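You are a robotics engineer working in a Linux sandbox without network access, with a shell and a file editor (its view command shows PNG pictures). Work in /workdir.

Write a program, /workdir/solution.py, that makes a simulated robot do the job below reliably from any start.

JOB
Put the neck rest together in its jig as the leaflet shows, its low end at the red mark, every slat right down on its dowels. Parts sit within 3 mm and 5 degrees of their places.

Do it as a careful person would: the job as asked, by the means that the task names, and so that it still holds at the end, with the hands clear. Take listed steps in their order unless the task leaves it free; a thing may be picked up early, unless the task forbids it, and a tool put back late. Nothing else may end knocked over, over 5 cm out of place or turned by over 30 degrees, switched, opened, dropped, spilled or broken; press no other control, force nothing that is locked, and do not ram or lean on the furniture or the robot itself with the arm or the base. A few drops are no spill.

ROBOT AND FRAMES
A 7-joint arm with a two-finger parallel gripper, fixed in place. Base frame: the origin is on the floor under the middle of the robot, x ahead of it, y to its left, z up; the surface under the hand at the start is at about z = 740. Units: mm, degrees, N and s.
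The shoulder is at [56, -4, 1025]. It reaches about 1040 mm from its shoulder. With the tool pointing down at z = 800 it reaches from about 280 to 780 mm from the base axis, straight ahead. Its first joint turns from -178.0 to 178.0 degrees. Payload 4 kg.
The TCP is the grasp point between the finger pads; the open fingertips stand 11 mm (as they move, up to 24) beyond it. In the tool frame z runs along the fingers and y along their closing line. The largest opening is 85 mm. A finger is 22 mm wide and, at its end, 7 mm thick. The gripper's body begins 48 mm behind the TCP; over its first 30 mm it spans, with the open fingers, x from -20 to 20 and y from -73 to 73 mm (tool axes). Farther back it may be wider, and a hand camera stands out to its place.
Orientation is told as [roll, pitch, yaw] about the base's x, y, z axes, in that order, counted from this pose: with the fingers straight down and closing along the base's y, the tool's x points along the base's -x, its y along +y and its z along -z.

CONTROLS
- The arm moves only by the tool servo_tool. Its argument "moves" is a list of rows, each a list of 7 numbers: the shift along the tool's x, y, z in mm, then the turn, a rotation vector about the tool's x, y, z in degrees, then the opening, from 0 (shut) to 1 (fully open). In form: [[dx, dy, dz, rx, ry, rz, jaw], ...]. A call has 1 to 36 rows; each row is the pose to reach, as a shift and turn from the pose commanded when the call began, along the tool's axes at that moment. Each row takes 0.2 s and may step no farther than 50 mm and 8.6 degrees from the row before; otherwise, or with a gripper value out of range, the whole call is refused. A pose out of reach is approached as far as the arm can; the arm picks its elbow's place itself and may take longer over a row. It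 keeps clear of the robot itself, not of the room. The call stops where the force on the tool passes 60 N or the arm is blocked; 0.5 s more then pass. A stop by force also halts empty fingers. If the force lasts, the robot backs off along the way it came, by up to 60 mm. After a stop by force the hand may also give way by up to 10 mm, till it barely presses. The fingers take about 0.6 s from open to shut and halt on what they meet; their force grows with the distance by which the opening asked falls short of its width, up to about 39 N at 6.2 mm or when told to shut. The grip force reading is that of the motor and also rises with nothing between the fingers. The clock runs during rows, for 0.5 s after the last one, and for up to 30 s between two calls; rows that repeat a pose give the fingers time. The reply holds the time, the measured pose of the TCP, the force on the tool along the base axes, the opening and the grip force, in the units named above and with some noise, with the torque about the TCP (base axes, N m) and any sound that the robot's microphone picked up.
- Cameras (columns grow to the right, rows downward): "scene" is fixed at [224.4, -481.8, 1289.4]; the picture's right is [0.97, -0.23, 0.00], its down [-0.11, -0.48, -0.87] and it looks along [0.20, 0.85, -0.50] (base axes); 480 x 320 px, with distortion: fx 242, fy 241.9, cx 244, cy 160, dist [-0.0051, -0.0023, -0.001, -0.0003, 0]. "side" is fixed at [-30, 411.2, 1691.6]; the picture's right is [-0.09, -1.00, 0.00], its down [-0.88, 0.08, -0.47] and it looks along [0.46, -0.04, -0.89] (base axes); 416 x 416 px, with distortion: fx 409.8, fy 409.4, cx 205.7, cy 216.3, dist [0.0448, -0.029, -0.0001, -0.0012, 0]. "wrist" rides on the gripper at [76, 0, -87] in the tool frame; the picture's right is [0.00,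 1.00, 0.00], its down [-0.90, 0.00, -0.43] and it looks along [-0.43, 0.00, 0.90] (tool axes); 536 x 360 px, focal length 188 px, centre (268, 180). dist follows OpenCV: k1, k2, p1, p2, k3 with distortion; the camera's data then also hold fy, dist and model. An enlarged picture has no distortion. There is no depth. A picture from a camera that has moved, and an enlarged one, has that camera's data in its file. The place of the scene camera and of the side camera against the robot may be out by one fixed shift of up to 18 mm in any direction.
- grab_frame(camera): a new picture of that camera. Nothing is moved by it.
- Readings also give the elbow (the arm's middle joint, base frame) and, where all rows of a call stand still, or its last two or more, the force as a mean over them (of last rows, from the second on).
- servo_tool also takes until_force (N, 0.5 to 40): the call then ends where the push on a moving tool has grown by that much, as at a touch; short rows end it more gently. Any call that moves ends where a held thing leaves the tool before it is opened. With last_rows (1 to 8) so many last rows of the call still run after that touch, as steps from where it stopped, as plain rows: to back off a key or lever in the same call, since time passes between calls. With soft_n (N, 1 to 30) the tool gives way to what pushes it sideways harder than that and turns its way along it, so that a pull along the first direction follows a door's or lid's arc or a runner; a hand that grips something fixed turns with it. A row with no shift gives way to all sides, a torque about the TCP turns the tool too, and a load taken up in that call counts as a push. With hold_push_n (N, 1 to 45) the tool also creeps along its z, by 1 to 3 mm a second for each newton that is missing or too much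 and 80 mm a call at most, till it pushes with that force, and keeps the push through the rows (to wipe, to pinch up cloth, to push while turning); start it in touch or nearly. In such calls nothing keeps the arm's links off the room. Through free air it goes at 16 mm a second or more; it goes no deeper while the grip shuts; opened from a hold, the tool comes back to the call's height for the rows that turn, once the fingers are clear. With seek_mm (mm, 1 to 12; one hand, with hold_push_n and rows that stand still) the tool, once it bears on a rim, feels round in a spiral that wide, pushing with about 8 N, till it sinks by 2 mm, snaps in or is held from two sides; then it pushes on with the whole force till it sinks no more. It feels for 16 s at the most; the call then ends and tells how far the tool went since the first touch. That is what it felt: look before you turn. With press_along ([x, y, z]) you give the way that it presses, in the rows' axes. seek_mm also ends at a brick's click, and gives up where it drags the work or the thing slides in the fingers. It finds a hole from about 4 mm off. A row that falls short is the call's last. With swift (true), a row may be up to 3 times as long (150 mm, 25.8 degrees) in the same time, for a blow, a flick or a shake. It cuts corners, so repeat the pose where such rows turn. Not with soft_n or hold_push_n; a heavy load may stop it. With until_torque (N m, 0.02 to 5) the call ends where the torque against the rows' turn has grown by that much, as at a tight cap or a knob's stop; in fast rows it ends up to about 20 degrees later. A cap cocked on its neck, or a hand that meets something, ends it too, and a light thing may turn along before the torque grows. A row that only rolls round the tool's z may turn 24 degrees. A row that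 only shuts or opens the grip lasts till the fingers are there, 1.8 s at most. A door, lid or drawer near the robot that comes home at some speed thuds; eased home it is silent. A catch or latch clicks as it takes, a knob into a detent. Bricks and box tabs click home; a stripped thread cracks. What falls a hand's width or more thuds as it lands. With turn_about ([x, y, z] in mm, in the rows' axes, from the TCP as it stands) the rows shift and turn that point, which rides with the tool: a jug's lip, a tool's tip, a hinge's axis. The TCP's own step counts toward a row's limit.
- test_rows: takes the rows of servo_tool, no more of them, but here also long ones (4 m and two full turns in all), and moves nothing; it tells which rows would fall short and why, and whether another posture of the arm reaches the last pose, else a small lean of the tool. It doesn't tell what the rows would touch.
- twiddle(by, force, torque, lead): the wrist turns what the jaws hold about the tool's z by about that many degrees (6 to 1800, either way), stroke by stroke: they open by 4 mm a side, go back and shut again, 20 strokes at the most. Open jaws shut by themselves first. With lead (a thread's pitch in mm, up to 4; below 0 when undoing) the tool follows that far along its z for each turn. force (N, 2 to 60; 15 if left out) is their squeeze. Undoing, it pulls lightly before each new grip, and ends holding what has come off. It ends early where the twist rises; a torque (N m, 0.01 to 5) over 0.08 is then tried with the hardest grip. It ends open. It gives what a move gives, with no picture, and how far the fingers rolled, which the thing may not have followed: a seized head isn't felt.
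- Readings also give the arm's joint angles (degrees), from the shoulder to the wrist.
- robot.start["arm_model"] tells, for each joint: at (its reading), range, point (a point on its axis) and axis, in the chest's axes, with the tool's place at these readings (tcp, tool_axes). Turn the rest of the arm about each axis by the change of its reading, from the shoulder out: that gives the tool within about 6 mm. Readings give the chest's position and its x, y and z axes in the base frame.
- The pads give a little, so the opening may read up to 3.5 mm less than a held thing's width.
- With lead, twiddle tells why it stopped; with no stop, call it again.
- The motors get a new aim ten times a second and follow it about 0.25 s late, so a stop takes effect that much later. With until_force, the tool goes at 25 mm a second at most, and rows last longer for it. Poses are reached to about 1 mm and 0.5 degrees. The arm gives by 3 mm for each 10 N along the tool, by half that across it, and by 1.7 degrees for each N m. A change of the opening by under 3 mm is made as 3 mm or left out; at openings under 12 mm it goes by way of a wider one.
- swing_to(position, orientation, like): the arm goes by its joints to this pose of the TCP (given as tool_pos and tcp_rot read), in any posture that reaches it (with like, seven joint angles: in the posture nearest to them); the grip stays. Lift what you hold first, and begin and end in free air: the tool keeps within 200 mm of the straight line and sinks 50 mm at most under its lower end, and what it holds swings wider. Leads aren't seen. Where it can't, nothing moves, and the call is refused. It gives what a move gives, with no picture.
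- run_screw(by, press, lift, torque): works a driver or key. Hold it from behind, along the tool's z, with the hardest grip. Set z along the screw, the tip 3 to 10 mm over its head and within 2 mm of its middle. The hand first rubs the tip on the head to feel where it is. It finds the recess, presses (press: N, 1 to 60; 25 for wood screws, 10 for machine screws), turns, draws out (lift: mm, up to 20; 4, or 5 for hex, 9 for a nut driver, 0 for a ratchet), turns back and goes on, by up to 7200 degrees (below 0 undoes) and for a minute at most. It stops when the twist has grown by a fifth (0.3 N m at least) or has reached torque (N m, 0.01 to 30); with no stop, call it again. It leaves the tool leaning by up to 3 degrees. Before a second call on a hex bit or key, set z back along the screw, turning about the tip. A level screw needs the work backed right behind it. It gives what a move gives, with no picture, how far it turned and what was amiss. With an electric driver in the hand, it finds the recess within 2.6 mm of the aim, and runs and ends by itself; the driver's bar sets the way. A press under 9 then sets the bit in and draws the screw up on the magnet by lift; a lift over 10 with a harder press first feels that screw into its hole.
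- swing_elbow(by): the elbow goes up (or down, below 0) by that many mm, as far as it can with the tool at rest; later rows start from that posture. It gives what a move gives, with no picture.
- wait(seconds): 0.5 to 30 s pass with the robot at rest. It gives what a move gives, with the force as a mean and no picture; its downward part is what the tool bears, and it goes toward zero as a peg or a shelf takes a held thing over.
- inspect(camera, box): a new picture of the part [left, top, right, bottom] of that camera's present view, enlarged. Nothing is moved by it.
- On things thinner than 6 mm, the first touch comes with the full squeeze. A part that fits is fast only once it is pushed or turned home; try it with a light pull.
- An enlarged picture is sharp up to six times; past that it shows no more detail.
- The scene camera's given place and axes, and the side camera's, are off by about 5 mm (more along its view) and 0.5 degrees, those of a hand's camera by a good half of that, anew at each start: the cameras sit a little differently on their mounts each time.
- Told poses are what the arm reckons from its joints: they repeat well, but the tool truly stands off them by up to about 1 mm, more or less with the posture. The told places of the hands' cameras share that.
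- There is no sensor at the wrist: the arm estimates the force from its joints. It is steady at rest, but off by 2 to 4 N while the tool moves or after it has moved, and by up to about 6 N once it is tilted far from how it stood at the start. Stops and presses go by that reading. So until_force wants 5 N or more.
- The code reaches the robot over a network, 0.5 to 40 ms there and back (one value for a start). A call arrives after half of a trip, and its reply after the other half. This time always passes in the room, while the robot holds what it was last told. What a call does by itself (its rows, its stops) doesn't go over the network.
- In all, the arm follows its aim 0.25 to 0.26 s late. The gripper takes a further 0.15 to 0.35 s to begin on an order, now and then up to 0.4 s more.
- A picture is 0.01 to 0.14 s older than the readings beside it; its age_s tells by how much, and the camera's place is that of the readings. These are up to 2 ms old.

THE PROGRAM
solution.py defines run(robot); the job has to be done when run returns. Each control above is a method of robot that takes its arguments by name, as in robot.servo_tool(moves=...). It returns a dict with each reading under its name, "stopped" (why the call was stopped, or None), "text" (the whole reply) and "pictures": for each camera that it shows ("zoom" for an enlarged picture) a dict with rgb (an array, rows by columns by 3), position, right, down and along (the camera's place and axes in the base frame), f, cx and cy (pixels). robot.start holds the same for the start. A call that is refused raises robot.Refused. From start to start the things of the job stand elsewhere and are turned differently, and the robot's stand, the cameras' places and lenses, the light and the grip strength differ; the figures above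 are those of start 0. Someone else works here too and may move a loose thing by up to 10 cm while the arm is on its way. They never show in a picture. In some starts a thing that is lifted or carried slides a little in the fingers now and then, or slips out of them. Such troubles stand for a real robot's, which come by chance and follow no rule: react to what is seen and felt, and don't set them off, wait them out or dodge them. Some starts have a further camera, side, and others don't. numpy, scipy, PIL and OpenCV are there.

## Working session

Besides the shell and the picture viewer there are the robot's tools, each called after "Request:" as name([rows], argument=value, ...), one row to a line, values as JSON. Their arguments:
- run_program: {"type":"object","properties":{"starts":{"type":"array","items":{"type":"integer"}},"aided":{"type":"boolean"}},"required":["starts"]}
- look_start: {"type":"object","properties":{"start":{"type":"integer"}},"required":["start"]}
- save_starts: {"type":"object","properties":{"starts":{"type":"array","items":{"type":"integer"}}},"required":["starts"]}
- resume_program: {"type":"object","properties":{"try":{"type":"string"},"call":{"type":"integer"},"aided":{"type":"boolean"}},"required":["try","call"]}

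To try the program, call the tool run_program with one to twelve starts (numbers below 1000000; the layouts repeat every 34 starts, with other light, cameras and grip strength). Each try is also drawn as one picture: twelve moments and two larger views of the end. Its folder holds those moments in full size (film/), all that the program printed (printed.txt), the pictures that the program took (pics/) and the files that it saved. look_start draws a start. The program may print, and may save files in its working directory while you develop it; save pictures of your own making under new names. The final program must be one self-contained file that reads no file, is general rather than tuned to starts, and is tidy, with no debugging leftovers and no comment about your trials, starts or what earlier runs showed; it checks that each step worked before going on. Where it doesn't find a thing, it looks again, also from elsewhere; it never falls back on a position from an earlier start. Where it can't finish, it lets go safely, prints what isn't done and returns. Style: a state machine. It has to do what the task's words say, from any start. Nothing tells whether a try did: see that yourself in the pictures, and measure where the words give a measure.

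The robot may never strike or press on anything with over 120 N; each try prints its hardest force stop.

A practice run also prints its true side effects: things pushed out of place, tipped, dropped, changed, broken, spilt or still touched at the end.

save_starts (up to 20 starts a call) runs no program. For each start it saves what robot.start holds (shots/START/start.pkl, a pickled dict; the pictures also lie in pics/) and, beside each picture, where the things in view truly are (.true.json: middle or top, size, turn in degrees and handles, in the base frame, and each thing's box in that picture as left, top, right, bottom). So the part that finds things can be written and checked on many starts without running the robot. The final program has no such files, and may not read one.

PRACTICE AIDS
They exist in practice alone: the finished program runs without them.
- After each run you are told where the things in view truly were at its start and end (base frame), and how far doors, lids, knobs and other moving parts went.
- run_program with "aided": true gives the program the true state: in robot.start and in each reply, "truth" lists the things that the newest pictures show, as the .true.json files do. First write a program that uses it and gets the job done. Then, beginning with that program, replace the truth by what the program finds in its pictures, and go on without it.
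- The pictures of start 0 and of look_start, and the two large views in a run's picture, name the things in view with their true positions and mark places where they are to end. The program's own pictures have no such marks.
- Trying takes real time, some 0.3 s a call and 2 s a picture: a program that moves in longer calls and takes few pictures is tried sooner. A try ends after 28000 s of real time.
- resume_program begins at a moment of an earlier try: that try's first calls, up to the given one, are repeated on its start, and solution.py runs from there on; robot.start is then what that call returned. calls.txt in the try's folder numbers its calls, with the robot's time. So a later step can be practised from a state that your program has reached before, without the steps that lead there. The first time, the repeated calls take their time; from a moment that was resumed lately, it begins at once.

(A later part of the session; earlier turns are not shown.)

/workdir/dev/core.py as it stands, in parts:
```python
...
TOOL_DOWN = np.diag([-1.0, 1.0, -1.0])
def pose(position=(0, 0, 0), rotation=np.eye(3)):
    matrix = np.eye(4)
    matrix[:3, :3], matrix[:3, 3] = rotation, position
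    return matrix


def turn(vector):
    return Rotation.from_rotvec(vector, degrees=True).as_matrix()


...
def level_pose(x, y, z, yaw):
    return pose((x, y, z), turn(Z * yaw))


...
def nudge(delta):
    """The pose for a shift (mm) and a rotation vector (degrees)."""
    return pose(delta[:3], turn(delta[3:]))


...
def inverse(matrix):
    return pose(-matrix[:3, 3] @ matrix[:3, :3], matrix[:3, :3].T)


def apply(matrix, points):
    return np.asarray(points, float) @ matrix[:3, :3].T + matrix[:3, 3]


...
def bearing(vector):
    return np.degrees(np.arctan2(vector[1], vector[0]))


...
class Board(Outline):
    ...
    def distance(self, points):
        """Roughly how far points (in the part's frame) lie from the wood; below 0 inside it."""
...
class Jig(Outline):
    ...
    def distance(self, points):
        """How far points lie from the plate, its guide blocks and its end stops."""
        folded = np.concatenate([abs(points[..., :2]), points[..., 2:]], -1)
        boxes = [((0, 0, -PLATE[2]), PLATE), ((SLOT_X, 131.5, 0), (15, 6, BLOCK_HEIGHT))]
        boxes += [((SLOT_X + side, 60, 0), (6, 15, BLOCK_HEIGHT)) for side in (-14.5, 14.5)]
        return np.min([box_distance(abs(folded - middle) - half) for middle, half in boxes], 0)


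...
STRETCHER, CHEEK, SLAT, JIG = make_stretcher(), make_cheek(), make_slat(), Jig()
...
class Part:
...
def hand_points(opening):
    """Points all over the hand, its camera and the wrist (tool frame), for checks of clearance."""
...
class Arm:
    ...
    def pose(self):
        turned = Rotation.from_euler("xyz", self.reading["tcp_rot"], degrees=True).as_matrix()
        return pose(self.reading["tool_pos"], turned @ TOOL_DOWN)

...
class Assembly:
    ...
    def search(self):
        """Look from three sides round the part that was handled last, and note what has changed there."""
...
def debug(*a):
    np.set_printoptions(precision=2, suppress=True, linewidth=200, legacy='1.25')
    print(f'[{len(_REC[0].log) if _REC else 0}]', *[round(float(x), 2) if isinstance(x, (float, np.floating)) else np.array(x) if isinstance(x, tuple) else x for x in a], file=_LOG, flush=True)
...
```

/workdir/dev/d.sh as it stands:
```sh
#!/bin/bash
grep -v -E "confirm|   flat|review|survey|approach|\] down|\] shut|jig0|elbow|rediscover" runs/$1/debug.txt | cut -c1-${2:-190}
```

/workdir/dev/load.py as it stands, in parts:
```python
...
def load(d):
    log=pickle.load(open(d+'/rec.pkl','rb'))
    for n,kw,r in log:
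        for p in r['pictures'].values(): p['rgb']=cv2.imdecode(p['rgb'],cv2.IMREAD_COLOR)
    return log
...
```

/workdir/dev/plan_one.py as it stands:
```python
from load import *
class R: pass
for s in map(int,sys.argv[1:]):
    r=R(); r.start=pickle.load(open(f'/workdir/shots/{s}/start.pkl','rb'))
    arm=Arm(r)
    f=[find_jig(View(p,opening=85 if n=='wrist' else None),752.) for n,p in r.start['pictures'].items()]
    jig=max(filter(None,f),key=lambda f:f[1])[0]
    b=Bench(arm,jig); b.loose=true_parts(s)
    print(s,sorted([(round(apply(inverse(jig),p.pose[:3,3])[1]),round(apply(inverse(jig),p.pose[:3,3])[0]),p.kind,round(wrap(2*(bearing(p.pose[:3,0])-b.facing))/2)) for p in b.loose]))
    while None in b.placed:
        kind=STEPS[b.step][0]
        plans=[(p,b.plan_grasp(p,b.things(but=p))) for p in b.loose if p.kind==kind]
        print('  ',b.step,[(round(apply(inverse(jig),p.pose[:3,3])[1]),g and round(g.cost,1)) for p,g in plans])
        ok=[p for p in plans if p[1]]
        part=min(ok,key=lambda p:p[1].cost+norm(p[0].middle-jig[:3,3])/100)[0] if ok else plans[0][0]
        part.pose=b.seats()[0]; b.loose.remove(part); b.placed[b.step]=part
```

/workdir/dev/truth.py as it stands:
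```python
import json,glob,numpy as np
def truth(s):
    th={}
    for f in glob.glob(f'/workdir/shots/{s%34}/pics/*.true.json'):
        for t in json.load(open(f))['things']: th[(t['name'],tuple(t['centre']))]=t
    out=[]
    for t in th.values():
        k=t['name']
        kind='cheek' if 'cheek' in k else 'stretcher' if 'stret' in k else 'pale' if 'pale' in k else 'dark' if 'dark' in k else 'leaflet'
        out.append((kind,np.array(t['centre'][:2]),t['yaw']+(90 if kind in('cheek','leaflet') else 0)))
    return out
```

```bash
cd /workdir && cat > dev/t1.py <<'P'
from load import *
d='runs/024_start14'
log=pickle.load(open(d+'/rec.pkl','rb'))
def P(r): return pose(r['tool_pos'],Rotation.from_euler('xyz',r['tcp_rot'],degrees=True).as_matrix()@TOOL_DOWN)
for i in (279,283,292):
  print([(t['name'],t['centre'],t['yaw'],t['tilt']) for t in log[i][2]['truth'] if 'dark' in t['name']])
first=Part('pale',level_pose(358.5,-99,785.5,90))
tool=P(log[278][2]); 
heldpose=level_pose(461.8,-326.5,754.2,-37)@pose(rotation=turn(Y*5))
for sgn in (1,-1):
  heldpose=level_pose(461.8,-326.5,754.2,-37)@pose(rotation=turn(Y*5*sgn))
  grip=inverse(tool)@heldpose
  print('sgn',sgn,(P(log[282][2])@grip)[:3,2])
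for i in (280,281,282):
    st=P(log[i-1][2]) if 'tool_pos' in log[i-1][2] else P(log[i-2][2])
    print(i+1,log[i][2]['joint angles'],log[i][2]['time'],len(log[i][1]['moves']))
    for m in log[i][1]['moves']:
        t=st@nudge(np.array(m[:6]))
        out=[]
        for sgn in (1,-1):
            grip=inverse(tool)@level_pose(461.8,-326.5,754.2,-37)@pose(rotation=turn(Y*5*sgn))
            pts=apply(t@grip,SLAT.points); out+=[first.distance(pts).min().round(1),pts[:,2].min().round(1)]
        print('  ',t[:3,3],round(bearing(t[:3,0])),out,first.distance(apply(t,hand_points(29))).min().round(1))
P
python3 dev/t1.py
```

```text
[('dark drilled slat', [462.0, -327.0, 762.0], -37.0, 9), ('dark drilled slat', [537.0, 256.0, 747.0], -1.0, 0)]
[('dark drilled slat', [392.0, -99.0, 827.0], 89.0, 16), ('dark drilled slat', [537.0, 256.0, 747.0], -1.0, 0)]
[('dark drilled slat', [397.0, -100.0, 798.0], 90.0, 10), ('dark drilled slat', [537.0, 256.0, 747.0], -1.0, 0)]
sgn 1 [-0.17  0.18  0.97]
sgn -1 [-0.17  0.    0.98]
281 [-32.2, 37.4, 10.6, 108.7, -20.3, 20.6, 20.8] 641.2 4
   [ 456.52 -322.77  793.3 ] -37 [np.float64(-3.8), np.float64(750.0), np.float64(19.5), np.float64(750.0)] 71.8
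   [ 456.55 -322.74  801.3 ] -37 [np.float64(-4.4), np.float64(758.0), np.float64(11.5), np.float64(758.0)] 78.5
   [ 456.55 -322.74  801.3 ] -37 [np.float64(-4.4), np.float64(758.0), np.float64(11.5), np.float64(758.0)] 78.5
   [ 456.55 -322.74  801.3 ] -37 [np.float64(-4.4), np.float64(758.0), np.float64(11.5), np.float64(758.0)] 78.5
282 [-52.1, 22.0, -22.5, 121.9, -6.3, 30.1, 95.9] 646.3 23
   [ 457.2  -322.7   816.75] -37 [np.float64(-2.6), np.float64(773.4), np.float64(-2.9), np.float64(773.4)] 92.4
   [ 457.2  -322.7   839.92] -37 [np.float64(19.6), np.float64(796.6), np.float64(-3.8), np.float64(796.6)] 110.0
   [ 457.2  -322.7   856.26] -37 [np.float64(35.8), np.float64(812.9), np.float64(12.5), np.float64(812.9)] 117.1
   [ 457.2  -322.7   856.26] -37 [np.float64(35.8), np.float64(812.9), np.float64(12.5), np.float64(812.9)] 117.1
   [ 455.89 -318.57  856.26] -35 [np.float64(35.4), np.float64(812.7), np.float64(12.7), np.float64(813.2)] 113.0
   [ 454.29 -313.52  856.26] -32 [np.float64(35.4), np.float64(812.3), np.float64(12.9), np.float64(813.4)] 108.0
   [ 452.42 -307.63  856.26] -28 [np.float64(35.4), np.float64(811.9), np.float64(13.3), np.float64(813.7)] 102.3
   [ 450.31 -300.97  856.26] -24 [np.float64(35.4), np.float64(811.5), np.float64(14.4), np.float64(813.9)] 96.1
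   [ 447.97 -293.61  856.26] -20 [np.float64(35.3), np.float64(810.9), np.float64(15.6), np.float64(814.3)] 89.6
   [ 445.44 -285.63  856.26] -15 [np.float64(35.0), np.float64(810.4), np.float64(16.2), np.float64(814.6)] 83.0
   [ 442.73 -277.1   856.26] -10 [np.float64(34.3), np.float64(809.8), np.float64(18.1), np.float64(815.0)] 76.5
   [ 439.88 -268.09  873.56] -5 [np.float64(50.0), np.float64(826.4), np.float64(35.1), np.float64(832.7)] 79.4
   [ 436.89 -258.68  893.56] 1 [np.float64(69.0), np.float64(845.8), np.float64(55.5), np.float64(853.1)] 88.7
   [ 433.8  -248.94  894.25] 6 [np.float64(68.9), np.float64(845.8), np.float64(56.7), np.float64(854.2)] 85.8
   [ 430.63 -238.94  894.25] 12 [np.float64(68.7), np.float64(845.1), np.float64(56.9), np.float64(854.7)] 82.5
   [ 427.4  -228.76  894.25] 18 [np.float64(68.2), np.float64(844.5), np.float64(57.2), np.float64(855.1)] 79.5
   [ 424.13 -218.46  892.84] 24 [np.float64(66.4), np.float64(842.4), np.float64(56.1), np.float64(854.1)] 75.5
   [ 420.86 -208.13  890.5 ] 31 [np.float64(63.9), np.float64(839.3), np.float64(54.0), np.float64(852.3)] 71.0
   [ 417.59 -197.84  880.87] 37 [np.float64(54.1), np.float64(829.0), np.float64(44.6), np.float64(843.1)] 60.2
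   [ 414.36 -187.66  869.53] 43 [np.float64(42.6), np.float64(817.0), np.float64(33.4), np.float64(832.2)] 48.1
   [ 411.19 -177.66  869.53] 48 [np.float64(42.2), np.float64(816.4), np.float64(33.5), np.float64(832.7)] 46.1
   [ 408.1  -167.92  869.53] 54 [np.float64(41.9), np.float64(815.8), np.float64(33.7), np.float64(833.1)] 44.4
   [ 405.11 -158.5   869.53] 60 [np.float64(41.5), np.float64(815.2), np.float64(33.8), np.float64(833.5)] 43.2
283 [-55.3, 24.8, -32.8, 126.7, -0.1, 27.0, 116.3] 649.3 12
   [ 405.11 -158.5   869.53] 60 [np.float64(41.5), np.float64(815.2), np.float64(33.8), np.float64(833.5)] 43.2
   [ 402.25 -149.5   869.53] 65 [np.float64(41.0), np.float64(814.6), np.float64(34.0), np.float64(833.9)] 42.2
   [ 399.55 -140.96  869.53] 70 [np.float64(40.2), np.float64(814.1), np.float64(34.3), np.float64(834.3)] 41.6
   [ 397.01 -132.98  868.  ] 75 [np.float64(37.6), np.float64(812.1), np.float64(32.9), np.float64(833.1)] 39.6
   [ 394.68 -125.62  866.38] 79 [np.float64(34.2), np.float64(810.0), np.float64(31.5), np.float64(831.9)] 37.7
   [ 392.57 -118.96  858.39] 83 [np.float64(25.2), np.float64(801.6), np.float64(23.8), np.float64(824.2)] 29.5
   [ 390.7  -113.07  856.51] 86 [np.float64(20.2), np.float64(799.4), np.float64(22.1), np.float64(822.6)] 27.6
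   [ 389.1  -108.03  854.53] 89 [np.float64(14.3), np.float64(797.1), np.float64(20.4), np.float64(820.8)] 25.5
   [ 387.79 -103.9   854.53] 92 [np.float64(9.1), np.float64(796.9), np.float64(21.1), np.float64(820.8)] 25.5
   [ 387.79 -103.9   850.47] 92 [np.float64(8.3), np.float64(792.8), np.float64(17.2), np.float64(816.8)] 21.4
   [ 387.79 -103.9   850.47] 92 [np.float64(8.3), np.float64(792.8), np.float64(17.2), np.float64(816.8)] 21.4
   [ 387.79 -103.9   850.47] 92 [np.float64(8.3), np.float64(792.8), np.float64(17.2), np.float64(816.8)] 21.4
```

```bash
cd /workdir && grep -E "== step|TROUBLE|put down|survey" runs/017_start26/debug.txt | cut -c1-250; python3 dev/plan_one.py 26; dev/d.sh 024_start10 200 | grep -E "== step|TROUBLE|FORCED|put down|astray|pressed" | cut -c1-200
```

```text
[32] survey [('pale', [-39.0, 286.0, -12.0]), ('dark', [-26.0, 342.0, -12.0]), ('stretcher', [-61.0, 165.0, -12.0]), ('stretcher', [2.0, 232.0, -12.0]), ('cheek', [5.0, 395.0, -12.0]), ('cheek', [-2.0, 468.0, -12.0]), ('dark', [66.0, -399.0, -12.0]),
[32] == step 0 stretcher [353.4  373.55 740.  ] roll 0.0 hand [-4.19  0.   33.66] [ 0.17 -0.   -0.98] 22.0 5.71 True 0 0
[53] == step 1 stretcher [350.67 465.85 740.  ] roll -0.0 hand [-4.19  0.   33.66] [ 0.17 -0.   -0.98] 26.0 3.0 True 0 0
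[76] == step 2 cheek [237.44 582.28 740.  ] roll 0.0 hand [17.6   0.   59.22] [ 0.31 -0.   -0.95] 30.0 0.8 True 0 0
[93] == step 3 cheek [181.24 629.66 740.  ] roll 0.0 hand [17.6   0.   59.22] [ 0.31 -0.   -0.95] 30.0 1.14 True 0 0
[109] == step 4 pale [641.92 180.07 740.  ] roll -0.0 hand [-7.26  0.   27.75] [ 0.31 -0.   -0.95] 37.0 2.79 True 0 0
[132] == step 5 dark [252.58 523.43 740.  ] roll 0.0 hand [-7.26  0.   27.75] [ 0.31 -0.   -0.95] 39.0 2.45 True 0 0
[154] == step 6 pale [726.27 169.68 740.  ] roll 0.0 hand [-7.26  0.   27.75] [ 0.31 -0.   -0.95] 39.0 1.93 True 0 0
[174] == step 7 pale [739.92  91.24 740.  ] roll -0.0 hand [-7.26  0.   27.75] [ 0.31 -0.   -0.95] 39.0 2.26 True 0 0
[195] == step 8 pale [818.77 -48.21 740.  ] roll 0.0 hand [-7.26  0.   27.75] [ 0.31 -0.   -0.95] 39.0 2.22 True 0 0
[219] == step 9 dark [842.04  64.66 740.  ] roll -0.0 hand [-7.26  0.   27.75] [ 0.31 -0.   -0.95] 39.0 3.46 True 0 0
[241] == step 10 pale [283.  474.4 740. ] roll 0.0 hand [-4.08  0.   27.05] [ 0.17 -0.   -0.98] 39.0 3.26 True 0 0
[266] TROUBLE check_all a slat has left its place time: 485.4 | tool_pos: [526.7, 187.1, 1043.2] | tcp_rot: [0.2, 20.0, -85.1] | contact_force: [-1.5, 0.5, 1.0] | mean force: [-1.39, 0.58, 1.07] | moment: [-0.39, -0.07, -0.08] | gripper_width: 40.0 |
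26 [(-442, -34, 'pale', -3), (-380, 63, 'dark', -4), (-288, 12, 'pale', -1), (-224, 58, 'pale', 0), (-156, 8, 'pale', 1), (186, -55, 'stretcher', -1), (252, 9, 'stretcher', 5), (307, -31, 'pale', 0), (363, -18, 'dark', 0), (415, 14, 'cheek', -1), (488, 9, 'cheek', -2)]
   0 [(186, np.float64(3.7)), (252, np.float64(3.0))]
   1 [(186, np.float64(3.6))]
   2 [(415, np.float64(0.8)), (488, np.float64(1.0))]
   3 [(488, np.float64(1.3))]
   4 [(-156, np.float64(34.1)), (-224, np.float64(1.8)), (-288, np.float64(1.9)), (307, np.float64(3.1)), (-442, np.float64(2.0))]
   5 [(-380, np.float64(3.2)), (363, np.float64(2.4))]
   6 [(-156, None), (-288, np.float64(2.0)), (307, np.float64(3.7)), (-442, np.float64(2.1))]
   7 [(-156, None), (307, np.float64(3.7)), (-442, np.float64(2.7))]
   8 [(-156, None), (-442, np.float64(2.2))]
   9 [(-380, np.float64(3.3))]
   10 [(-156, None)]
[30] == step 0 stretcher [416.69  26.86 739.1 ] roll -0.0 hand [ 0.84 -0.   32.48] [-0.03  0.   -1.  ] 26.0 5.3 True 0 0
[40] FORCED DROP 17 17 24.1 [ 535.43 -136.51  779.74]
[49] astray stretcher [ 514.63 -125.07  763.71] 105.01 59.15 possible 1.0 [0.33 0.33 0.33 0.33 0.33 0.33]
[49] astray stretcher [0.19 0.18 0.18 0.18 0.18 0.18]
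[49] astray pale [473.59 119.98 747.82] -1.61 -1.03 possible 1.0 [0.26 0.25 0.25 0.24 0.24 0.16]
[53] == step 0 stretcher [ 514.63 -125.07  763.71] roll 59.15 hand [117.75  19.87  40.35] [ 0.   -0.82 -0.57] 24.5 16.67 False 90 0
[62] put down at [-150. -300.  -12.] 90.0 0.0
[75] astray pale [0.22 0.22 0.22 0.22 0.22 0.22]
[80] astray pale [0.08 0.07 0.06 0.05 0.05 0.05]
[84] == step 0 stretcher [484.98  76.14 739.1 ] roll 0.0 hand [ 0.84 -0.   32.48] [-0.03  0.   -1.  ] 22.0 6.64 True 0 0
[102] pressed 0.1
[105] == step 1 stretcher [ 323.88 -450.09  739.1 ] roll 0.0 hand [ 7.45 -0.   34.33] [-0.31  0.   -0.95] 26.0 2.37 True 0 0
[124] pressed 0.21
[128] == step 2 cheek [470.34 336.71 739.1 ] roll -0.0 hand [17.6   0.   59.22] [ 0.31 -0.   -0.95] 30.0 1.35 True 0 0
[138] FORCED DROP 35 35 28.3 [ 472.01 -175.84  796.99]
[147] astray cheek [ 464.26 -161.88  792.3 ] 3.22 90.06 possible 1.0 [0.26 0.26 0.26 0.26 0.22 0.21]
[147] == step 2 cheek [ 464.26 -161.88  792.3 ] roll 90.06 hand [-7.58 18.36 80.9 ] [ 0.14 -0.93 -0.35] 18.0 16.29 False 90 0
[165] astray cheek [ 464.76 -159.08  792.8 ] 2.77 91.4 possible 1.0 [0.26 0.26 0.26 0.26 0.26 0.26]
[165] == step 2 cheek [ 464.76 -159.08  792.8 ] roll 91.4 hand [29.51 18.36 95.88] [ 0.14 -0.93 -0.35] 18.0 16.32 False 90 0
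[183] astray pale [0.16 0.15 0.14 0.12 0.12 0.1 ]
[187] astray pale [472.16 124.06 739.1 ] 0.99 -0.0 possible 0.67 [0.38 0.24 0.23 0.22 0.18 0.14]
[191] == step 2 cheek [ 466.5  -158.52  794.13] roll 90.52 hand [29.51 18.36 95.88] [ 0.14 -0.93 -0.35] 18.0 16.71 False 90 0
[202] == step 2 cheek [ 465.78 -158.15  792.4 ] roll 90.64 hand [-7.58 18.36 80.9 ] [ 0.14 -0.93 -0.35] 18.0 16.71 False 90 0
[211] put down at [-27.  40.  28.] 0.0 -0.0
[226] astray cheek [ 442.91 -128.92  782.84] -16.01 0.11 possible 1.0 [0.24 0.23 0.11 0.09 0.07 0.06]
[226] astray pale [ 501.23 -321.9   747.87] 13.34 0.41 possible 1.0 [0.29 0.29 0.28 0.27 0.25 0.25]
[226] astray pale [471.79 117.07 750.96] 3.08 -1.64 possible 1.0 [0.21 0.2  0.2  0.15 0.15 0.15]
[230] == step 2 cheek [ 442.91 -128.92  782.84] roll 0.11 hand [20.84  0.   58.54] [ 0.17 -0.   -0.98] 30.0 2.14 True 0 0
[249] == step 3 cheek [468.92 242.95 739.1 ] roll -0.0 hand [20.84  0.   58.54] [ 0.17 -0.   -0.98] 30.0 2.27 True 0 0
[269] == step 4 pale [ 501.23 -321.9   747.87] roll 0.41 hand [-7.26  0.   27.75] [ 0.31 -0.   -0.95] 39.0 2.31 True 0 0
[280] astray cheek [ 473.41 -250.89  754.74] -0.12 -0.03 possible 1.0 [0.18 0.09 0.07 0.07 0.06 0.06]
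[280] astray pale [0.2  0.2  0.19 0.19 0.19 0.19]
[285] astray pale [0.06 0.06 0.06 0.05 0.05 0.05]
[285] astray cheek [0.07 0.02 0.02 0.02 0.01 0.  ]
[289] astray cheek [0.01 0.   0.   0.   0.   0.  ]
[295] astray cheek [0.03 0.03 0.02 0.01 0.01 0.01]
[299] astray cheek [0.12 0.1  0.08 0.06 0.06 0.06]
[305] astray cheek [0. 0. 0. 0. 0. 0.]
[309] astray cheek [0.01 0.   0.   0.   0.   0.  ]
[313] astray cheek [ 471.5  -250.37  754.15] -0.17 -0.16 possible 1.0 [0.3  0.07 0.07 0.07 0.06 0.05]
[313] == step 2 cheek [ 471.5  -250.37  754.15] roll -0.16 hand [17.6   0.   59.22] [ 0.31 -0.   -0.95] 30.0 1.14 True 0 0
[333] astray cheek [ 473.98 -250.31  754.17] -0.28 -0.29 possible 1.0 [0.23 0.07 0.06 0.05 0.05 0.05]
[333] astray pale [0.24 0.18 0.16 0.14 0.13 0.12]
[337] astray pale [0.08 0.08 0.06 0.06 0.06 0.06]
[341] == step 2 cheek [ 473.98 -250.31  754.17] roll -0.29 hand [29.6   0.   64.07] [ 0.31 -0.   -0.95] 30.0 2.48 True 0 0
[358] == step 4 pale [ 533.35 -406.67  746.54] roll 1.36 hand [-7.26  0.   27.75] [ 0.31 -0.   -0.95] 37.0 3.15 True 0 0
[378] pressed 0.48
[382] == step 5 dark [ 510.82 -538.35  748.16] roll -4.47 hand [ 7.26 -0.   27.75] [-0.31  0.   -0.95] 39.0 2.73 True 0 0
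[393] == step 5 dark [441.5  194.26 732.36] roll 0.6 hand [-4.08  0.   33.55] [ 0.17 -0.   -0.98] 39.0 7.37 True 0 0
[404] == step 5 dark [ 508.75 -542.77  739.1 ] roll -0.0 hand [ 9.93 -0.   27.95] [-0.42  0.   -0.91] 39.0 3.35 True 0 0
[416] FORCED DROP 11 11 36.8 [ 485.   -382.3   814.66]
[425] astray dark [ 493.13 -422.86  754.31] -39.02 5.31 possible 1.0 [0.35 0.32 0.32 0.32 0.32 0.3 ]
[425] astray pale [0.27 0.26 0.26 0.24 0.18 0.16]
[430] astray pale [0.1  0.07 0.07 0.07 0.06 0.06]
[434] == step 5 dark [ 493.13 -422.86  754.31] roll 5.31 hand [-7.26  0.   27.75] [ 0.31 -0.   -0.95] 37.0 3.08 True 0 0
[458] pressed 0.88
[462] == step 6 pale [ 501.35 -325.99  739.1 ] roll 0.0 hand [-9.93  0.   27.95] [ 0.42 -0.   -0.91] 39.0 3.51 True 0 0
[479] pressed 0.11
[482] == step 7 pale [ 496.3  -457.64  739.1 ] roll 0.0 hand [ 7.26 -0.   27.75] [-0.31  0.   -0.95] 39.0 2.72 True 0 0
[494] FORCED DROP 25 25 36.8 [ 461.97 -182.54  856.61]
[504] astray pale [ 455.81 -201.04  807.68] 76.07 53.44 possible 1.0 [0.28 0.28 0.27 0.26 0.26 0.26]
[504] == step 7 pale [ 455.81 -201.04  807.68] roll 53.44 hand [-45.2   27.01   7.5 ] [ 0.42 -0.91 -0.  ] 19.0 28.21 False 90 50
[517] put down at [  0.   185.75  -0.89] 0.0 50.0
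[530] astray pale [0.24 0.23 0.23 0.23 0.23 0.23]
[530] astray dark [0.21 0.2  0.2  0.19 0.18 0.18]
[534] astray dark [441.88 192.86 738.25] -176.9 -41.05 possible 0.0 [0.19 0.16 0.14 0.13 0.   0.  ]
[539] astray dark [0. 0. 0. 0. 0. 0.]
[544] astray dark [442.33 192.88 737.46] -176.79 -38.67 possible 0.0 [0.24 0.24 0.22 0.21 0.18 0.16]
[548] astray dark [0. 0. 0. 0. 0. 0.]
[554] astray dark [446.33 190.71 754.65] 3.09 60.43 possible 1.0 [0.18 0.11 0.1  0.09 0.03 0.  ]
[558] astray dark [0. 0. 0. 0. 0. 0.]
[562] astray dark [ 397.92 -148.92  792.08] -90.58 13.64 possible 1.0 [0.4  0.38 0.38 0.38 0.35 0.35]
[562] == step 5 dark [ 397.92 -148.92  792.08] roll 13.64 hand [ 7.26 -0.   34.25] [-0.31  0.   -0.95] 33.0 18.55 True 0 0
[579] pressed 0.89
[582] == step 7 pale [479.03  41.   739.1 ] roll 0.0 hand [-0.82  0.   25.87] [ 0.03 -0.   -1.  ] 39.0 6.89 True 0 0
[601] pressed -0.21
[604] == step 8 pale [ 430.9  -616.63  739.1 ] roll 0.0 hand [-7.26  0.   27.75] [ 0.31 -0.   -0.95] 39.0 2.96 True 0 0
[615] FORCED DROP 7 7 36.8 [ 441.79 -549.46  773.03]
[624] astray pale [ 434.76 -585.29  739.1 ] -172.41 0.0 possible 1.0 [0.41 0.41 0.41 0.41 0.41 0.41]
[624] == step 8 pale [ 434.8  -585.33  739.1 ] roll -0.0 hand [-9.93  0.   27.95] [ 0.42 -0.   -0.91] 39.0 3.87 True 0 0
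[651] pressed 6.56
[652] pressed again 6.52
[661] astray pale [474.84 116.98 750.67] -1.24 -1.53 possible 1.0 [0.2  0.18 0.18 0.17 0.15 0.14]
[665] == step 8 pale [ 508.35 -150.1   835.36] roll 22.57 hand [ 7.26 -0.   34.25] [-0.31  0.   -0.95] 39.0 6.79 True 0 0
[685] pressed 8.72
[686] pressed again 8.61
[695] == step 8 pale [ 508.01 -151.48  835.21] roll 24.17 hand [19.26 -0.   34.25] [-0.31  0.   -0.95] 39.0 8.45 True 0 0
[714] pressed 9.54
[715] pressed again 9.46
[725] astray pale [ 504.14 -151.4   832.91] -94.39 24.44 possible 1.0 [0.3  0.3  0.3  0.3  0.3  0.27]
[725] == step 8 pale [ 504.14 -151.4   832.91] roll 24.44 hand [ 9.93 -0.   34.45] [-0.42  0.   -0.91] 35.0 9.79 True 0 0
[747] pressed 6.73
[748] pressed again 6.56
[757] == step 8 pale [ 507.1  -150.52  835.24] roll -22.65 hand [-7.26  0.   34.25] [ 0.31 -0.   -0.95] 39.0 6.79 True 0 0
[775] pressed 0.54
[778] == step 9 dark [442.61 188.35 739.1 ] roll 0.0 hand [-0.82  0.   25.87] [ 0.03 -0.   -1.  ] 39.0 4.82 True 0 0
[807] pressed 0.74
[810] == step 10 pale [475.15 117.82 749.53] roll -1.54 hand [-7.26  0.   27.75] [ 0.31 -0.   -0.95] 39.0 4.53 True 0 0
[820] == step 10 pale [472.36 124.41 739.1 ] roll 0.0 hand [-0.82  0.   25.87] [ 0.03 -0.   -1.  ] 39.0 4.7 True 0 0
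[854] pressed 0.73
```

```bash
cd /workdir && awk -F'[][]' '$2>=624 && $2<=780' runs/024_start10/debug.txt | grep -v -E "confirm|   flat|elbow|route|TROUBLE" | cut -c1-210
```

```text
[624] review pale [ 441.68 -549.05  780.52] False
[624] astray pale [ 434.76 -585.29  739.1 ] -172.41 0.0 possible 1.0 [0.41 0.41 0.41 0.41 0.41 0.41]
[624] rediscover pale [(array([ 434.8 , -585.33,  746.6 ]), -5.4663114733640284e-08, (0.6406196029802663, 0.5811159237022031)), (array([ 434.76, -585.29,  746.6 ]), 5.972256305941155e-10, (0.6385334929436411, 0
[624] survey [('dark', [-33.0, 338.0, -12.0]), ('pale', [-2.0, 275.0, -12.0]), ('pale', [-38.0, -435.0, -12.0])] []
[624] == step 8 pale [ 434.8  -585.33  739.1 ] roll -0.0 hand [-9.93  0.   27.95] [ 0.42 -0.   -0.91] 39.0 3.87 True 0 0
[626] approach [-0.13 -0.02 -0.   -0.    0.   -0.  ] 0.44 [-79.3, 55.2, -14.4, 55.1, -14.0, 66.2, 84.0]
[628] approach [-0.25 -0.16 -0.   -0.    0.    0.06] 0.4 [-74.5, 63.1, -14.3, 55.8, -13.9, 56.6, 83.5]
[629] down [-0.21 -0.3   0.07  0.17 -0.   -0.15] 40.0
[630] shut 28.9 35.5 [-0.21 -0.3   0.07 -0.04  0.1   0.31]
[631] taken [ 1.29 -0.32 -0.    0.    0.   -0.08] 0.71
[631] HELD pale [ 435.12 -585.38  746.34] 7.61 0.0
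[631]    truth pale drilled slat in part [ 0.79 -0.73  1.66] in tool [ 1.42  0.73 -1.17] 8.0 0
[635] in hand [ 0.   -0.04 -0.11] 0.62 [ 0.62  0.18  0.61  0.02  1.36 -0.2 ] 0.59 28.9
[635] HELD pale [ 496.88 -149.47  861.18] -90.29 22.1
[635]    truth pale drilled slat in part [1.52 0.43 0.72] in tool [ 1.68 -0.44 -0.01] -90.0 23
[637] insert True [ 0.53  0.74 14.48  0.08 -0.15  0.19] [-0.8, 2.3, 1.5] [35.2, 33.2, 50.8, 127.3, -16.9, 6.2, -73.9]
[638] jiggled [ 0.47  0.69 14.27  0.21 -0.23 -0.49] [-4.5, 4.0, 9.1] None
[639] in hand [-0.   -0.12 -0.29] 0.63 [ 0.26  0.16  0.64  0.03  1.43 -0.2 ] 0.58 28.9
[639] HELD pale [ 504.01 -150.79  846.78] -90.81 22.2
[639]    truth pale drilled slat in part [ 1.23 -0.46  1.51] in tool [ 1.76  0.45 -0.85] -91.0 23
[641] in hand [-0.   -0.12 -0.31] 0.62 [ 0.28  0.17  0.67  0.03  1.45 -0.22] 0.58 28.9
[641] HELD pale [ 498.61 -149.27  858.27] -89.91 21.68
[641]    truth pale drilled slat in part [ 1.73 -0.3   0.9 ] in tool [ 1.95  0.29 -0.08] -90.0 22
[644] insert True [-0.26  0.31 13.97  0.01 -0.17 -0.17] [-2.4, 2.3, 2.6] [35.5, 33.4, 51.1, 127.2, -17.6, 6.6, -73.7]
[645] jiggled [-0.9   1.05  7.33  0.1  -0.32 -0.5 ] [-2.4, 2.6, 8.6] None
[646] in hand [0.   0.23 0.56] 0.06 [ 1.39  0.01  1.01  0.08 -1.73 -0.16] 0.68 28.9
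[646] HELD pale [ 506.57 -150.57  841.41] -91.66 22.25
[646]    truth pale drilled slat in part [0.43 0.62 0.37] in tool [ 0.54 -0.63 -0.17] -92.0 23
[651] pressed 6.56
[652] pressed again 6.52
[661] review pale [ 508.75 -150.37  833.29] [-0.28  0.41  9.56  0.5  -4.23 -0.64]
[661] in place pale [-1.    0.98  0.39 -0.    0.08 -0.2 ] 0.25
[661] in place pale [ 1.05  0.64 -0.18 -0.   -0.03 -0.11] 0.29
[661] in place dark [ 0.55 -0.71  0.13  0.   -0.02 -0.09] 0.27
[661] in place pale [-0.66  0.86 -0.06  0.   -0.01 -0.21] 0.26
[661] review pale [472.58 124.72 746.6 ] False
[661] astray pale [474.84 116.98 750.67] -1.24 -1.53 possible 1.0 [0.2  0.18 0.18 0.17 0.15 0.14]
[661] rediscover pale []
[665] survey [('dark', [-33.0, 338.0, -12.0]), ('pale', [34.0, 0.0, 84.0]), ('pale', [-3.0, 274.0, -12.0])] []
[665] == step 8 pale [ 508.35 -150.1   835.36] roll 22.57 hand [ 7.26 -0.   34.25] [-0.31  0.   -0.95] 39.0 6.79 True 0 0
[667] approach [ 1.31  0.79 -0.42 -0.01 -0.04 -0.09] 0.53 [-64.8, 17.0, -26.5, 107.4, -22.8, 50.8, 145.1]
[669] approach [ 0.24  0.56 -0.25 -0.   -0.01 -0.01] 0.46 [-56.6, 29.0, -27.5, 113.2, -21.6, 31.3, 142.7]
[671] down [-0.54 -0.16  0.23  0.24 -0.41 -0.16] 40.0
[672] shut 28.9 35.5 [-0.6  -0.22  0.08  0.24 -0.41 -0.16]
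[673] taken [-0.6   0.61 -0.21  0.01  0.06  0.14] 0.66
[673] HELD pale [ 506.87 -150.81  842.  ] -92.41 22.84
[673]    truth pale drilled slat in part [-0.81  0.11  0.01] in tool [0.78 0.11 0.23] -92.0 22
[676] in hand [-0.   -0.01 -0.03] 0.63 [ 0.02 -0.01 -0.02  0.    0.06  0.01] 0.63 28.9
[676] HELD pale [ 496.74 -150.33  861.28] -90.09 22.13
[676]    truth pale drilled slat in part [-0.33  0.14 -0.36] in tool [0.21 0.14 0.44] -90.0 22
[678] insert True [ 0.13  0.15 15.66  0.04 -0.07  0.03] [-0.1, 2.8, 1.1] [-58.0, 33.4, -28.5, 110.1, -20.7, 33.8, 144.5]
[679] jiggled [ 0.15  0.49 10.76 -0.07 -0.28 -0.72] [0.5, 1.6, 5.5] None
[680] in hand [-0.    0.44 -6.9 ] 0.39 [-0.3   0.6  -6.29  0.01  0.01  0.23] 0.61 28.9
[680] HELD pale [ 508.09 -150.22  837.84] -90.83 21.93
[680]    truth pale drilled slat in part [-0.17 -0.95  5.94] in tool [ 1.95 -0.97 -5.61] -92.0 22
[685] pressed 8.72
[686] pressed again 8.61
[695] review pale [ 508.75 -150.37  833.29] [ 1.11  0.03  9.56  2.12 -3.4  -1.11]
[695] in place pale [-0.13  0.39  0.16 -0.    0.05 -0.12] 0.34
[695] in place pale [-0.02  1.05 -0.3   0.   -0.   -0.  ] 0.37
[695] in place dark [ 1.45 -0.67  0.12  0.    0.01  0.03] 0.38
[695] in place pale [-1.05  1.13 -0.08 -0.    0.01  0.09] 0.34
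[695] review pale [472.25 124.19 746.6 ] [ 0.6  -0.8   3.91 -0.04 -3.1  -2.87]
[695] survey [('dark', [-33.0, 338.0, -12.0]), ('pale', [34.0, -1.0, 84.0]), ('pale', [-2.0, 273.0, -8.0])] []
[695] == step 8 pale [ 508.01 -151.48  835.21] roll 24.17 hand [19.26 -0.   34.25] [-0.31  0.   -0.95] 39.0 8.45 True 0 0
[697] approach [ 0.35  0.64 -0.3   0.01  0.11  0.24] 0.38 [-47.7, 16.1, -0.2, 107.7, -34.2, 55.7, 158.8]
[699] approach [-1.07  0.98 -0.38  0.    0.02  0.04] 0.69 [-42.3, 26.9, -3.8, 113.7, -43.1, 38.0, 165.2]
[701] down [-0.46 -0.06 -0.12 -0.03  0.13 -0.29] 40.0
[702] shut 29.2 35.9 [-0.45 -0.15 -0.16 -0.03  0.13 -0.29]
[703] taken [ 0.35  0.45 -0.22  0.01  0.06  0.14] 0.72
[703] HELD pale [ 506.68 -150.88  841.96] -92.14 24.33
[703]    truth pale drilled slat in part [-0.9  -1.03 -0.55] in tool [ 0.69 -1.03  0.8 ] -92.0 22
[706] in hand [  0.03  -1.58 -15.85] 0.32 [  0.84   0.61 -10.86  -0.03  -3.43   1.27] 0.55 28.9
[706] HELD pale [ 502.7  -150.74  852.62] -90.73 22.5
[706]    truth pale drilled slat in part [-0.34 -1.    7.34] in tool [ 2.98 -1.   -6.71] -93.0 23
[709] insert False [-0.42  0.32  8.42  0.1   0.65 -0.11] [0.6, 1.7, 3.4] [-50.2, 33.4, -11.6, 106.9, -36.7, 44.6, 160.9]
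[714] pressed 9.54
[715] pressed again 9.46
[725] review pale [ 508.75 -150.37  833.29] False
[725] astray pale [ 504.14 -151.4   832.91] -94.39 24.44 possible 1.0 [0.3  0.3  0.3  0.3  0.3  0.27]
[725] rediscover pale [(array([ 501.07, -150.88,  839.73]), 24.44253769953905, (0.6430270089781334, 0.4730713548340262))]
[725] in place pale [-0.96  0.96  0.39  0.    0.01 -0.03] 0.35
[725] in place pale [ 0.77  0.52 -0.15 -0.    0.01  0.04] 0.3
[725] in place dark [ 0.77 -1.19  0.21 -0.    0.05  0.26] 0.29
[725] in place pale [-1.41  0.96 -0.07  0.    0.03  0.36] 0.31
[725] review pale [472.47 123.41 750.5 ] [ 0.37 -2.34  2.78 -0.92 -0.27 -0.24]
[725] survey [('dark', [-33.0, 338.0, -12.0]), ('pale', [-2.0, 271.0, -5.0]), ('pale', [30.0, -1.0, 82.0])] []
[725] == step 8 pale [ 504.14 -151.4   832.91] roll 24.44 hand [ 9.93 -0.   34.45] [-0.42  0.   -0.91] 35.0 9.79 True 0 0
[727] approach [-1.11  1.27 -0.53  0.01  0.07  0.16] 0.45 [-48.2, 20.7, 4.4, 105.0, -38.5, 63.2, 164.9]
[729] approach [ 0.52  0.91 -0.44  0.    0.01  0.02] 0.51 [-42.3, 29.5, 0.1, 112.5, -48.8, 45.9, 171.2]
[731] down [-0.61  0.53 -0.16  0.   -0.34  0.  ] 34.8
[732] shut 29.2 35.4 [-0.65  0.48 -0.32  0.   -0.34  0.  ]
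[733] taken [ 0.06  0.62 -0.28  0.01  0.11  0.24] 0.41
[733] HELD pale [ 503.93 -150.73  839.97] -93.92 24.56
[733]    truth pale drilled slat in part [-0.66 -0.87  0.46] in tool [ 0.79 -0.87 -0.14] -94.0 22
[737] in hand [-0.    0.02 -0.05] 0.42 [-0.88 -0.05  0.35 -0.03 -0.83 -0.03] 0.56 29.2
[737] HELD pale [ 497.65 -151.01  861.97] 89.81 22.47
[737]    truth pale drilled slat in part [-1.97  0.19  1.23] in tool [ 2.31  0.18 -0.26] 90.0 25
[740] insert True [ 0.2  -0.55 13.02 -0.14 -0.09 -0.14] [2.0, 5.0, 0.4] [41.2, 36.2, 60.1, 127.5, -48.7, 10.6, -42.9]
[741] jiggled [ 0.94 -0.43  6.89 -0.05  0.02 -0.46] [-2.7, 4.7, 11.5] None
[742] in hand [ 0.   -0.72 -6.23] 0.05 [-1.33  0.13  0.68 -0.08  1.63 -0.29] 0.63 29.2
[742] HELD pale [ 506.16 -150.53  840.42] 88.42 22.15
[742]    truth pale drilled slat in part [-0.51  0.84  0.96] in tool [ 0.86  0.85 -0.67] 88.0 24
[747] pressed 6.73
[748] pressed again 6.56
[757] review pale [ 508.75 -150.37  833.29] [-0.16  0.8   9.92 -0.58  3.91 -0.95]
[757] in place pale [-1.01  1.17  0.47  0.   -0.01  0.01] 0.24
[757] in place pale [-0.11  0.3  -0.09 -0.    0.08  0.29] 0.29
[757] in place dark [ 0.69 -0.78  0.14  0.   -0.   -0.03] 0.28
[757] in place pale [-0.46  0.82 -0.06 -0.    0.01  0.08] 0.26
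[757] review pale [472.58 121.19 753.29] [ 2.47 -3.21  3.53 -0.62  0.85  0.92]
[757] survey [('dark', [-33.0, 338.0, -12.0]), ('pale', [0.0, 268.0, -2.0]), ('pale', [33.0, -0.0, 84.0])] []
[757] == step 8 pale [ 507.1  -150.52  835.24] roll -22.65 hand [-7.26  0.   34.25] [ 0.31 -0.   -0.95] 39.0 6.79 True 0 0
[759] approach [-1.21 -0.5  -0.28  0.01  0.03 -0.08] 0.48 [-65.1, 17.5, -26.1, 106.8, -23.1, 51.9, 145.8]
[761] approach [-0.1  -0.64 -0.27 -0.   -0.03  0.06] 0.52 [-56.9, 29.0, -27.5, 113.5, -22.6, 30.9, 143.9]
[762] down [-1.08  0.44  0.37 -0.31 -0.18  0.31] 40.0
[763] shut 29.2 35.6 [-1.13  0.52  0.16 -0.31 -0.18  0.31]
[764] taken [ 0.47 -0.94 -0.36 -0.02 -0.16  0.39] 0.66
[764] HELD pale [ 506.21 -151.29  841.83] 87.82 22.87
[764]    truth pale drilled slat in part [ 1.33  0.53 -0.6 ] in tool [ 1.08 -0.55  0.97] 88.0 22
[767] in hand [-0.   -0.    0.01] 0.65 [ 0.27 -0.07  0.07  0.01  0.44  0.06] 0.65 29.2
[767] HELD pale [ 496.5  -150.73  861.29] 89.97 21.83
[767]    truth pale drilled slat in part [ 0.73 -0.35 -0.46] in tool [0.56 0.34 0.66] 90.0 21
[769] insert False [-0.17 -0.65  9.67 -0.31  0.15 -0.27] [-1.4, 2.2, 6.2] [-58.3, 34.2, -28.6, 110.8, -22.2, 32.1, 145.5]
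[770] jiggled [ 0.01 -1.49  2.87 -0.44 -0.45 -0.15] [2.3, 1.2, 5.4] None
[771] in hand [ 0.01 -0.44 -2.94] 0.52 [ 0.06 -0.24 -3.04 -0.03 -0.66 -0.13] 0.61 29.2
[771] HELD pale [ 510.53 -150.4   833.93] 89.77 22.44
[771]    truth pale drilled slat in part [0.41 0.63 2.49] in tool [ 1.14 -0.62 -2.25] 89.0 22
[775] pressed 0.54
[778] in place pale [ 0.46  0.09  0.04 -0.    0.15 -0.36] 0.37
[778] == step 9 dark [442.61 188.35 739.1 ] roll 0.0 hand [-0.82  0.   25.87] [ 0.03 -0.   -1.  ] 39.0 4.82 True 0 0
[780] approach [-0.68  0.09  0.    0.    0.    0.36] 0.43 [21.9, 24.1, -6.7, 106.4, 4.5, 48.0, -27.9]
```

```bash
cd /workdir && cat > dev/stat.py <<'P'
import sys,glob,re
for d in sorted(glob.glob(sys.argv[1])):
    try: L=open(d+'/debug.txt').read().split('\n')
    except: continue
    out=[]
    for l in L:
        if m:=re.search(r'== step (\d+)',l): out.append(f' {m[1]}:')
        elif m:=re.search(r'\] insert (\w+) \[(.*?)\]',l):
            z=float(m[2].split()[2]); out.append(f'{"T" if m[1]=="True" else ""}{z:.0f}')
        elif m:=re.search(r'\] jiggled \[(.*?)\]',l): out.append(f'j{float(m[1].split()[2]):.0f},')
        elif m:=re.search(r'pressed again (\S+)',l): out.append(f'P{float(m[1]):.0f}')
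        elif 'FORCED' in l: out.append('F')
        elif m:=re.search(r'TROUBLE (\w+) (?!forced)',l): out.append('!'+m[1])
    print(d[5:],''.join(out))
P
python3 dev/stat.py 'runs/01[5-9]*'; python3 dev/stat.py 'runs/02*'
```

```text
015_start10  0:T9
015_start2  0:2
015_start3  0:T9
015_start4  0:-0 1:-0 2:0 3:-0 4:8 5:7 6:7 7:7 8:8 9:
015_start5  0:-0 1:T2
015_start7  0:
016_start10  0:T5!insert
016_start12  0:0 1:-0 2:-0 3:T12 4:7 5:8 6:8 7:8 8:7 9:8 10:!approach 10:7!release!choose
016_start14  0:-0 1:-0 2:-0 3:-0 4:8 5:8 6:9 7:!approach 7:9 8:8 9:8 10:8
016_start2  0:0 1:0 2:!approach
016_start3  0:!carry 0:2!release 0:!approach 0:!approach 0:!approach 0:!approach
016_start4  0:-0 1:0 2:0 3:-0 4:7 5:7 6:7 7:8 8:8 9:10 10:!carry 10:8
016_start5  0:-0 1:T4 2:-0 3:-0 4:8 5:8 6:8 7:8 8:8 9:7 10:7
016_start7  0:!carry 0:!approach 0:T-0!release
017_start1  0:-1 1:-1 2:-0 3: 3:-0 4:7 5:8 6:7 7:8 8:9j6, 9:7 10:7
017_start26  0:0 1:T8j0, 2:-0 3:-0 4:7 5:7 6:8 7:7 8:T14j4, 9:7 10:8!check_all
018_start19  0:F 0:T4j-0, 1:F 1:!take 1:!put_down!put_down!put_down!put_down!put_down!put_down!put_down!put_down!put_down!put_down!put_down
018_start23  0:F 0:!take 0:!put_down 0:!take 0:!take 0:!take 0:!take 0:!take 0:!take 0:!take 0:!take 0:!take 0:!take
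019_start19  0:F 0:-1 1:F 1:T3j-2, 2:F 2: 2:-0 3:F 3: 3:0
019_start22  0:F 0:!insert 0:!carry_aside 0:!carry_aside 0: 0:!search!recover!recover!recover!recover!recover!recover!recover!recover
020_start2  0:0 1:!approach 1:F 1:!put_down 1:-0 2:F 2:!carry_aside 2: 2:!carry_aside 2:!carry_aside 2:!carry_aside 2:!carry_aside 2:!take 2:!carry_aside 2:!carry_aside!put_down
020_start22  0:0 1:F 1:!carry_aside!search!search!search!search!search!search!search!search!search!search!search!search!search!search!search
020_start6  0:F 0:0 1:-1 2:F 2:!insert 2:!insert 2:!insert 2:!insert 2:!insert 2:!insert 2:!insert 2:!insert
020_start7  0:-0 1:F 1: 1: 1:!search!search!search!search!search!search!search!search!search!search!search!search!search
021_start2  0:0 1:F 1:T4j-0, 2:F 2: 2:T1 3:-0 4:F 4:T13j-1, 5:8 6:F 6:!approach 6:T15j13,P17!press 6:8P12!press 6:T11j10,T11j10,P10!press!search!search!search!search!search!search!search!search!search!search!search!search!recover
021_start22  0:F 0:T4j-0, 1:-1 2:F 2: 2:1 3:-0 4:F 4:8 5:!insert 5:7 6:8 7:8 8:7 9:F 9: 9:8 10:F 10:7
021_start6  0:F 0:1 1:0 2:F 2:!take 2:!take 2: 2:1 3:0 4:7 5:F 5:8 6:7 7:8 8:F 8:8 9:F 9:!approach 9:!approach 9:!approach 9:!approach 9:!approach 9:!approach 9:!approach 9:!approach 9:!approach 9:!approach 9:!approach 9:!approach 9:!approach 9:!approach 9:!approach 9:!approach
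021_start7  0:0 1:F 1: 1:-0 2:F 2:1 3:-0 4:8 5:F 5:!approach 5:!approach 5:!approach 5:!approach 5:!approach 5:!approach 5:!approach 5:!approach 5:!approach 5:!approach 5:!approach 5:!approach 5:!approach 5:!approach 5:!approach 5:!approach
022_start2 
023_start17  0:F 0:-0 1:!insert 1:-0 2:0 3:F 3:-0 4:F 4:7 5:F 5:7 6:8 7:8 8:F 8:T23j23,T25j25,T25j25,!insert!put_down 8:T24j24,T26j25,T26j25,!insert 8:T25j25,T23j23,T24j23,!insert 8:T24j24,T25j25,T25j25,!insert 8:!insert 8:!insert 8:T13j7,P7!press 8:T22j22,T20j19,T20j20,!insert
023_start2  0:0 1:F 1: 1:-0 2:F 2: 2: 2:2j2, 3:T13j-0, 4:F 4:8 5:8 6:!take 6:9 7:!approach 7:!take 7:8 8:F 8:7 9:7 10:F 10:7
023_start27  0:F 0: 0:-0 1:-1 2:-0 3:F 3:!carry_aside 3: 3: 3:1 4:7 5:8 6:F 6:!take 6:7 7:F 7:7 8:8 9:7 10:F 10:7
023_start6  0:F 0:0 1:1 2:F 2: 2:0 3:-0 4:7 5:7 6:F 6:8 7:F 7:8 8:8 9:F 9:9 10:7
023_start7  0:!approach 0:F 0:!approach 0:!approach 0:!approach 0:!approach 0:!approach 0:!approach 0:!approach 0:!approach 0:!approach 0:!approach 0:!approach 0:!approach 0:!approach 0:!approach 0:!approach
024_start10  0:F 0: 0:T2j-2, 1:T3j-1, 2:F 2:!take 2:!take 2:!approach 2: 2:T11j-3, 3:-1 4:!approach 2:!insert!recover 2:-1 4:T8 5:!approach 5:!approach 5:F 5:T15j8, 6:9 7:F 7: 5:7 7:9 8:F 8:T14j14,T14j7,P7!press 8:T16j11,P9!press 8:8P9!press 8:T13j7,P7!press 8:10j3, 9:T15j15,T14j0, 10:!approach 10:T15j15,T15j15,T15j15,
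024_start14  0:F 0: 0:!insert 0: 0:1 1:-0 2:-0 3:F 3: 3:-0 4:8 5:F 5:8 6:7 7:F 4:!approach!search!search 4:!approach!search!search 4:!approach!search!search 4:!approach!search!search 4:!approach!search!search 4:!approach
024_start17  0:F 0:-0 1:-0 2:-0 3:F 3:-0 4:F 4:7 5:F 5: 5:!approach 5: 5: 5:7 6:7 7:8 8:F 8:!approach 8:!take 8:!carry_aside 8:!carry_aside 8: 8:!approach 8:!approach 8:8 9:8 10:!insert 10:8P0
024_start7  0:F 0:!take 0:!take 0: 0:1 1:!insert 1:T4j-0, 2:F 2: 2: 2:-1 3:-0 4:9 5:F 5: 5:8 6:8 7:F 7:8 8:7 9:F 9:7 10:7
```

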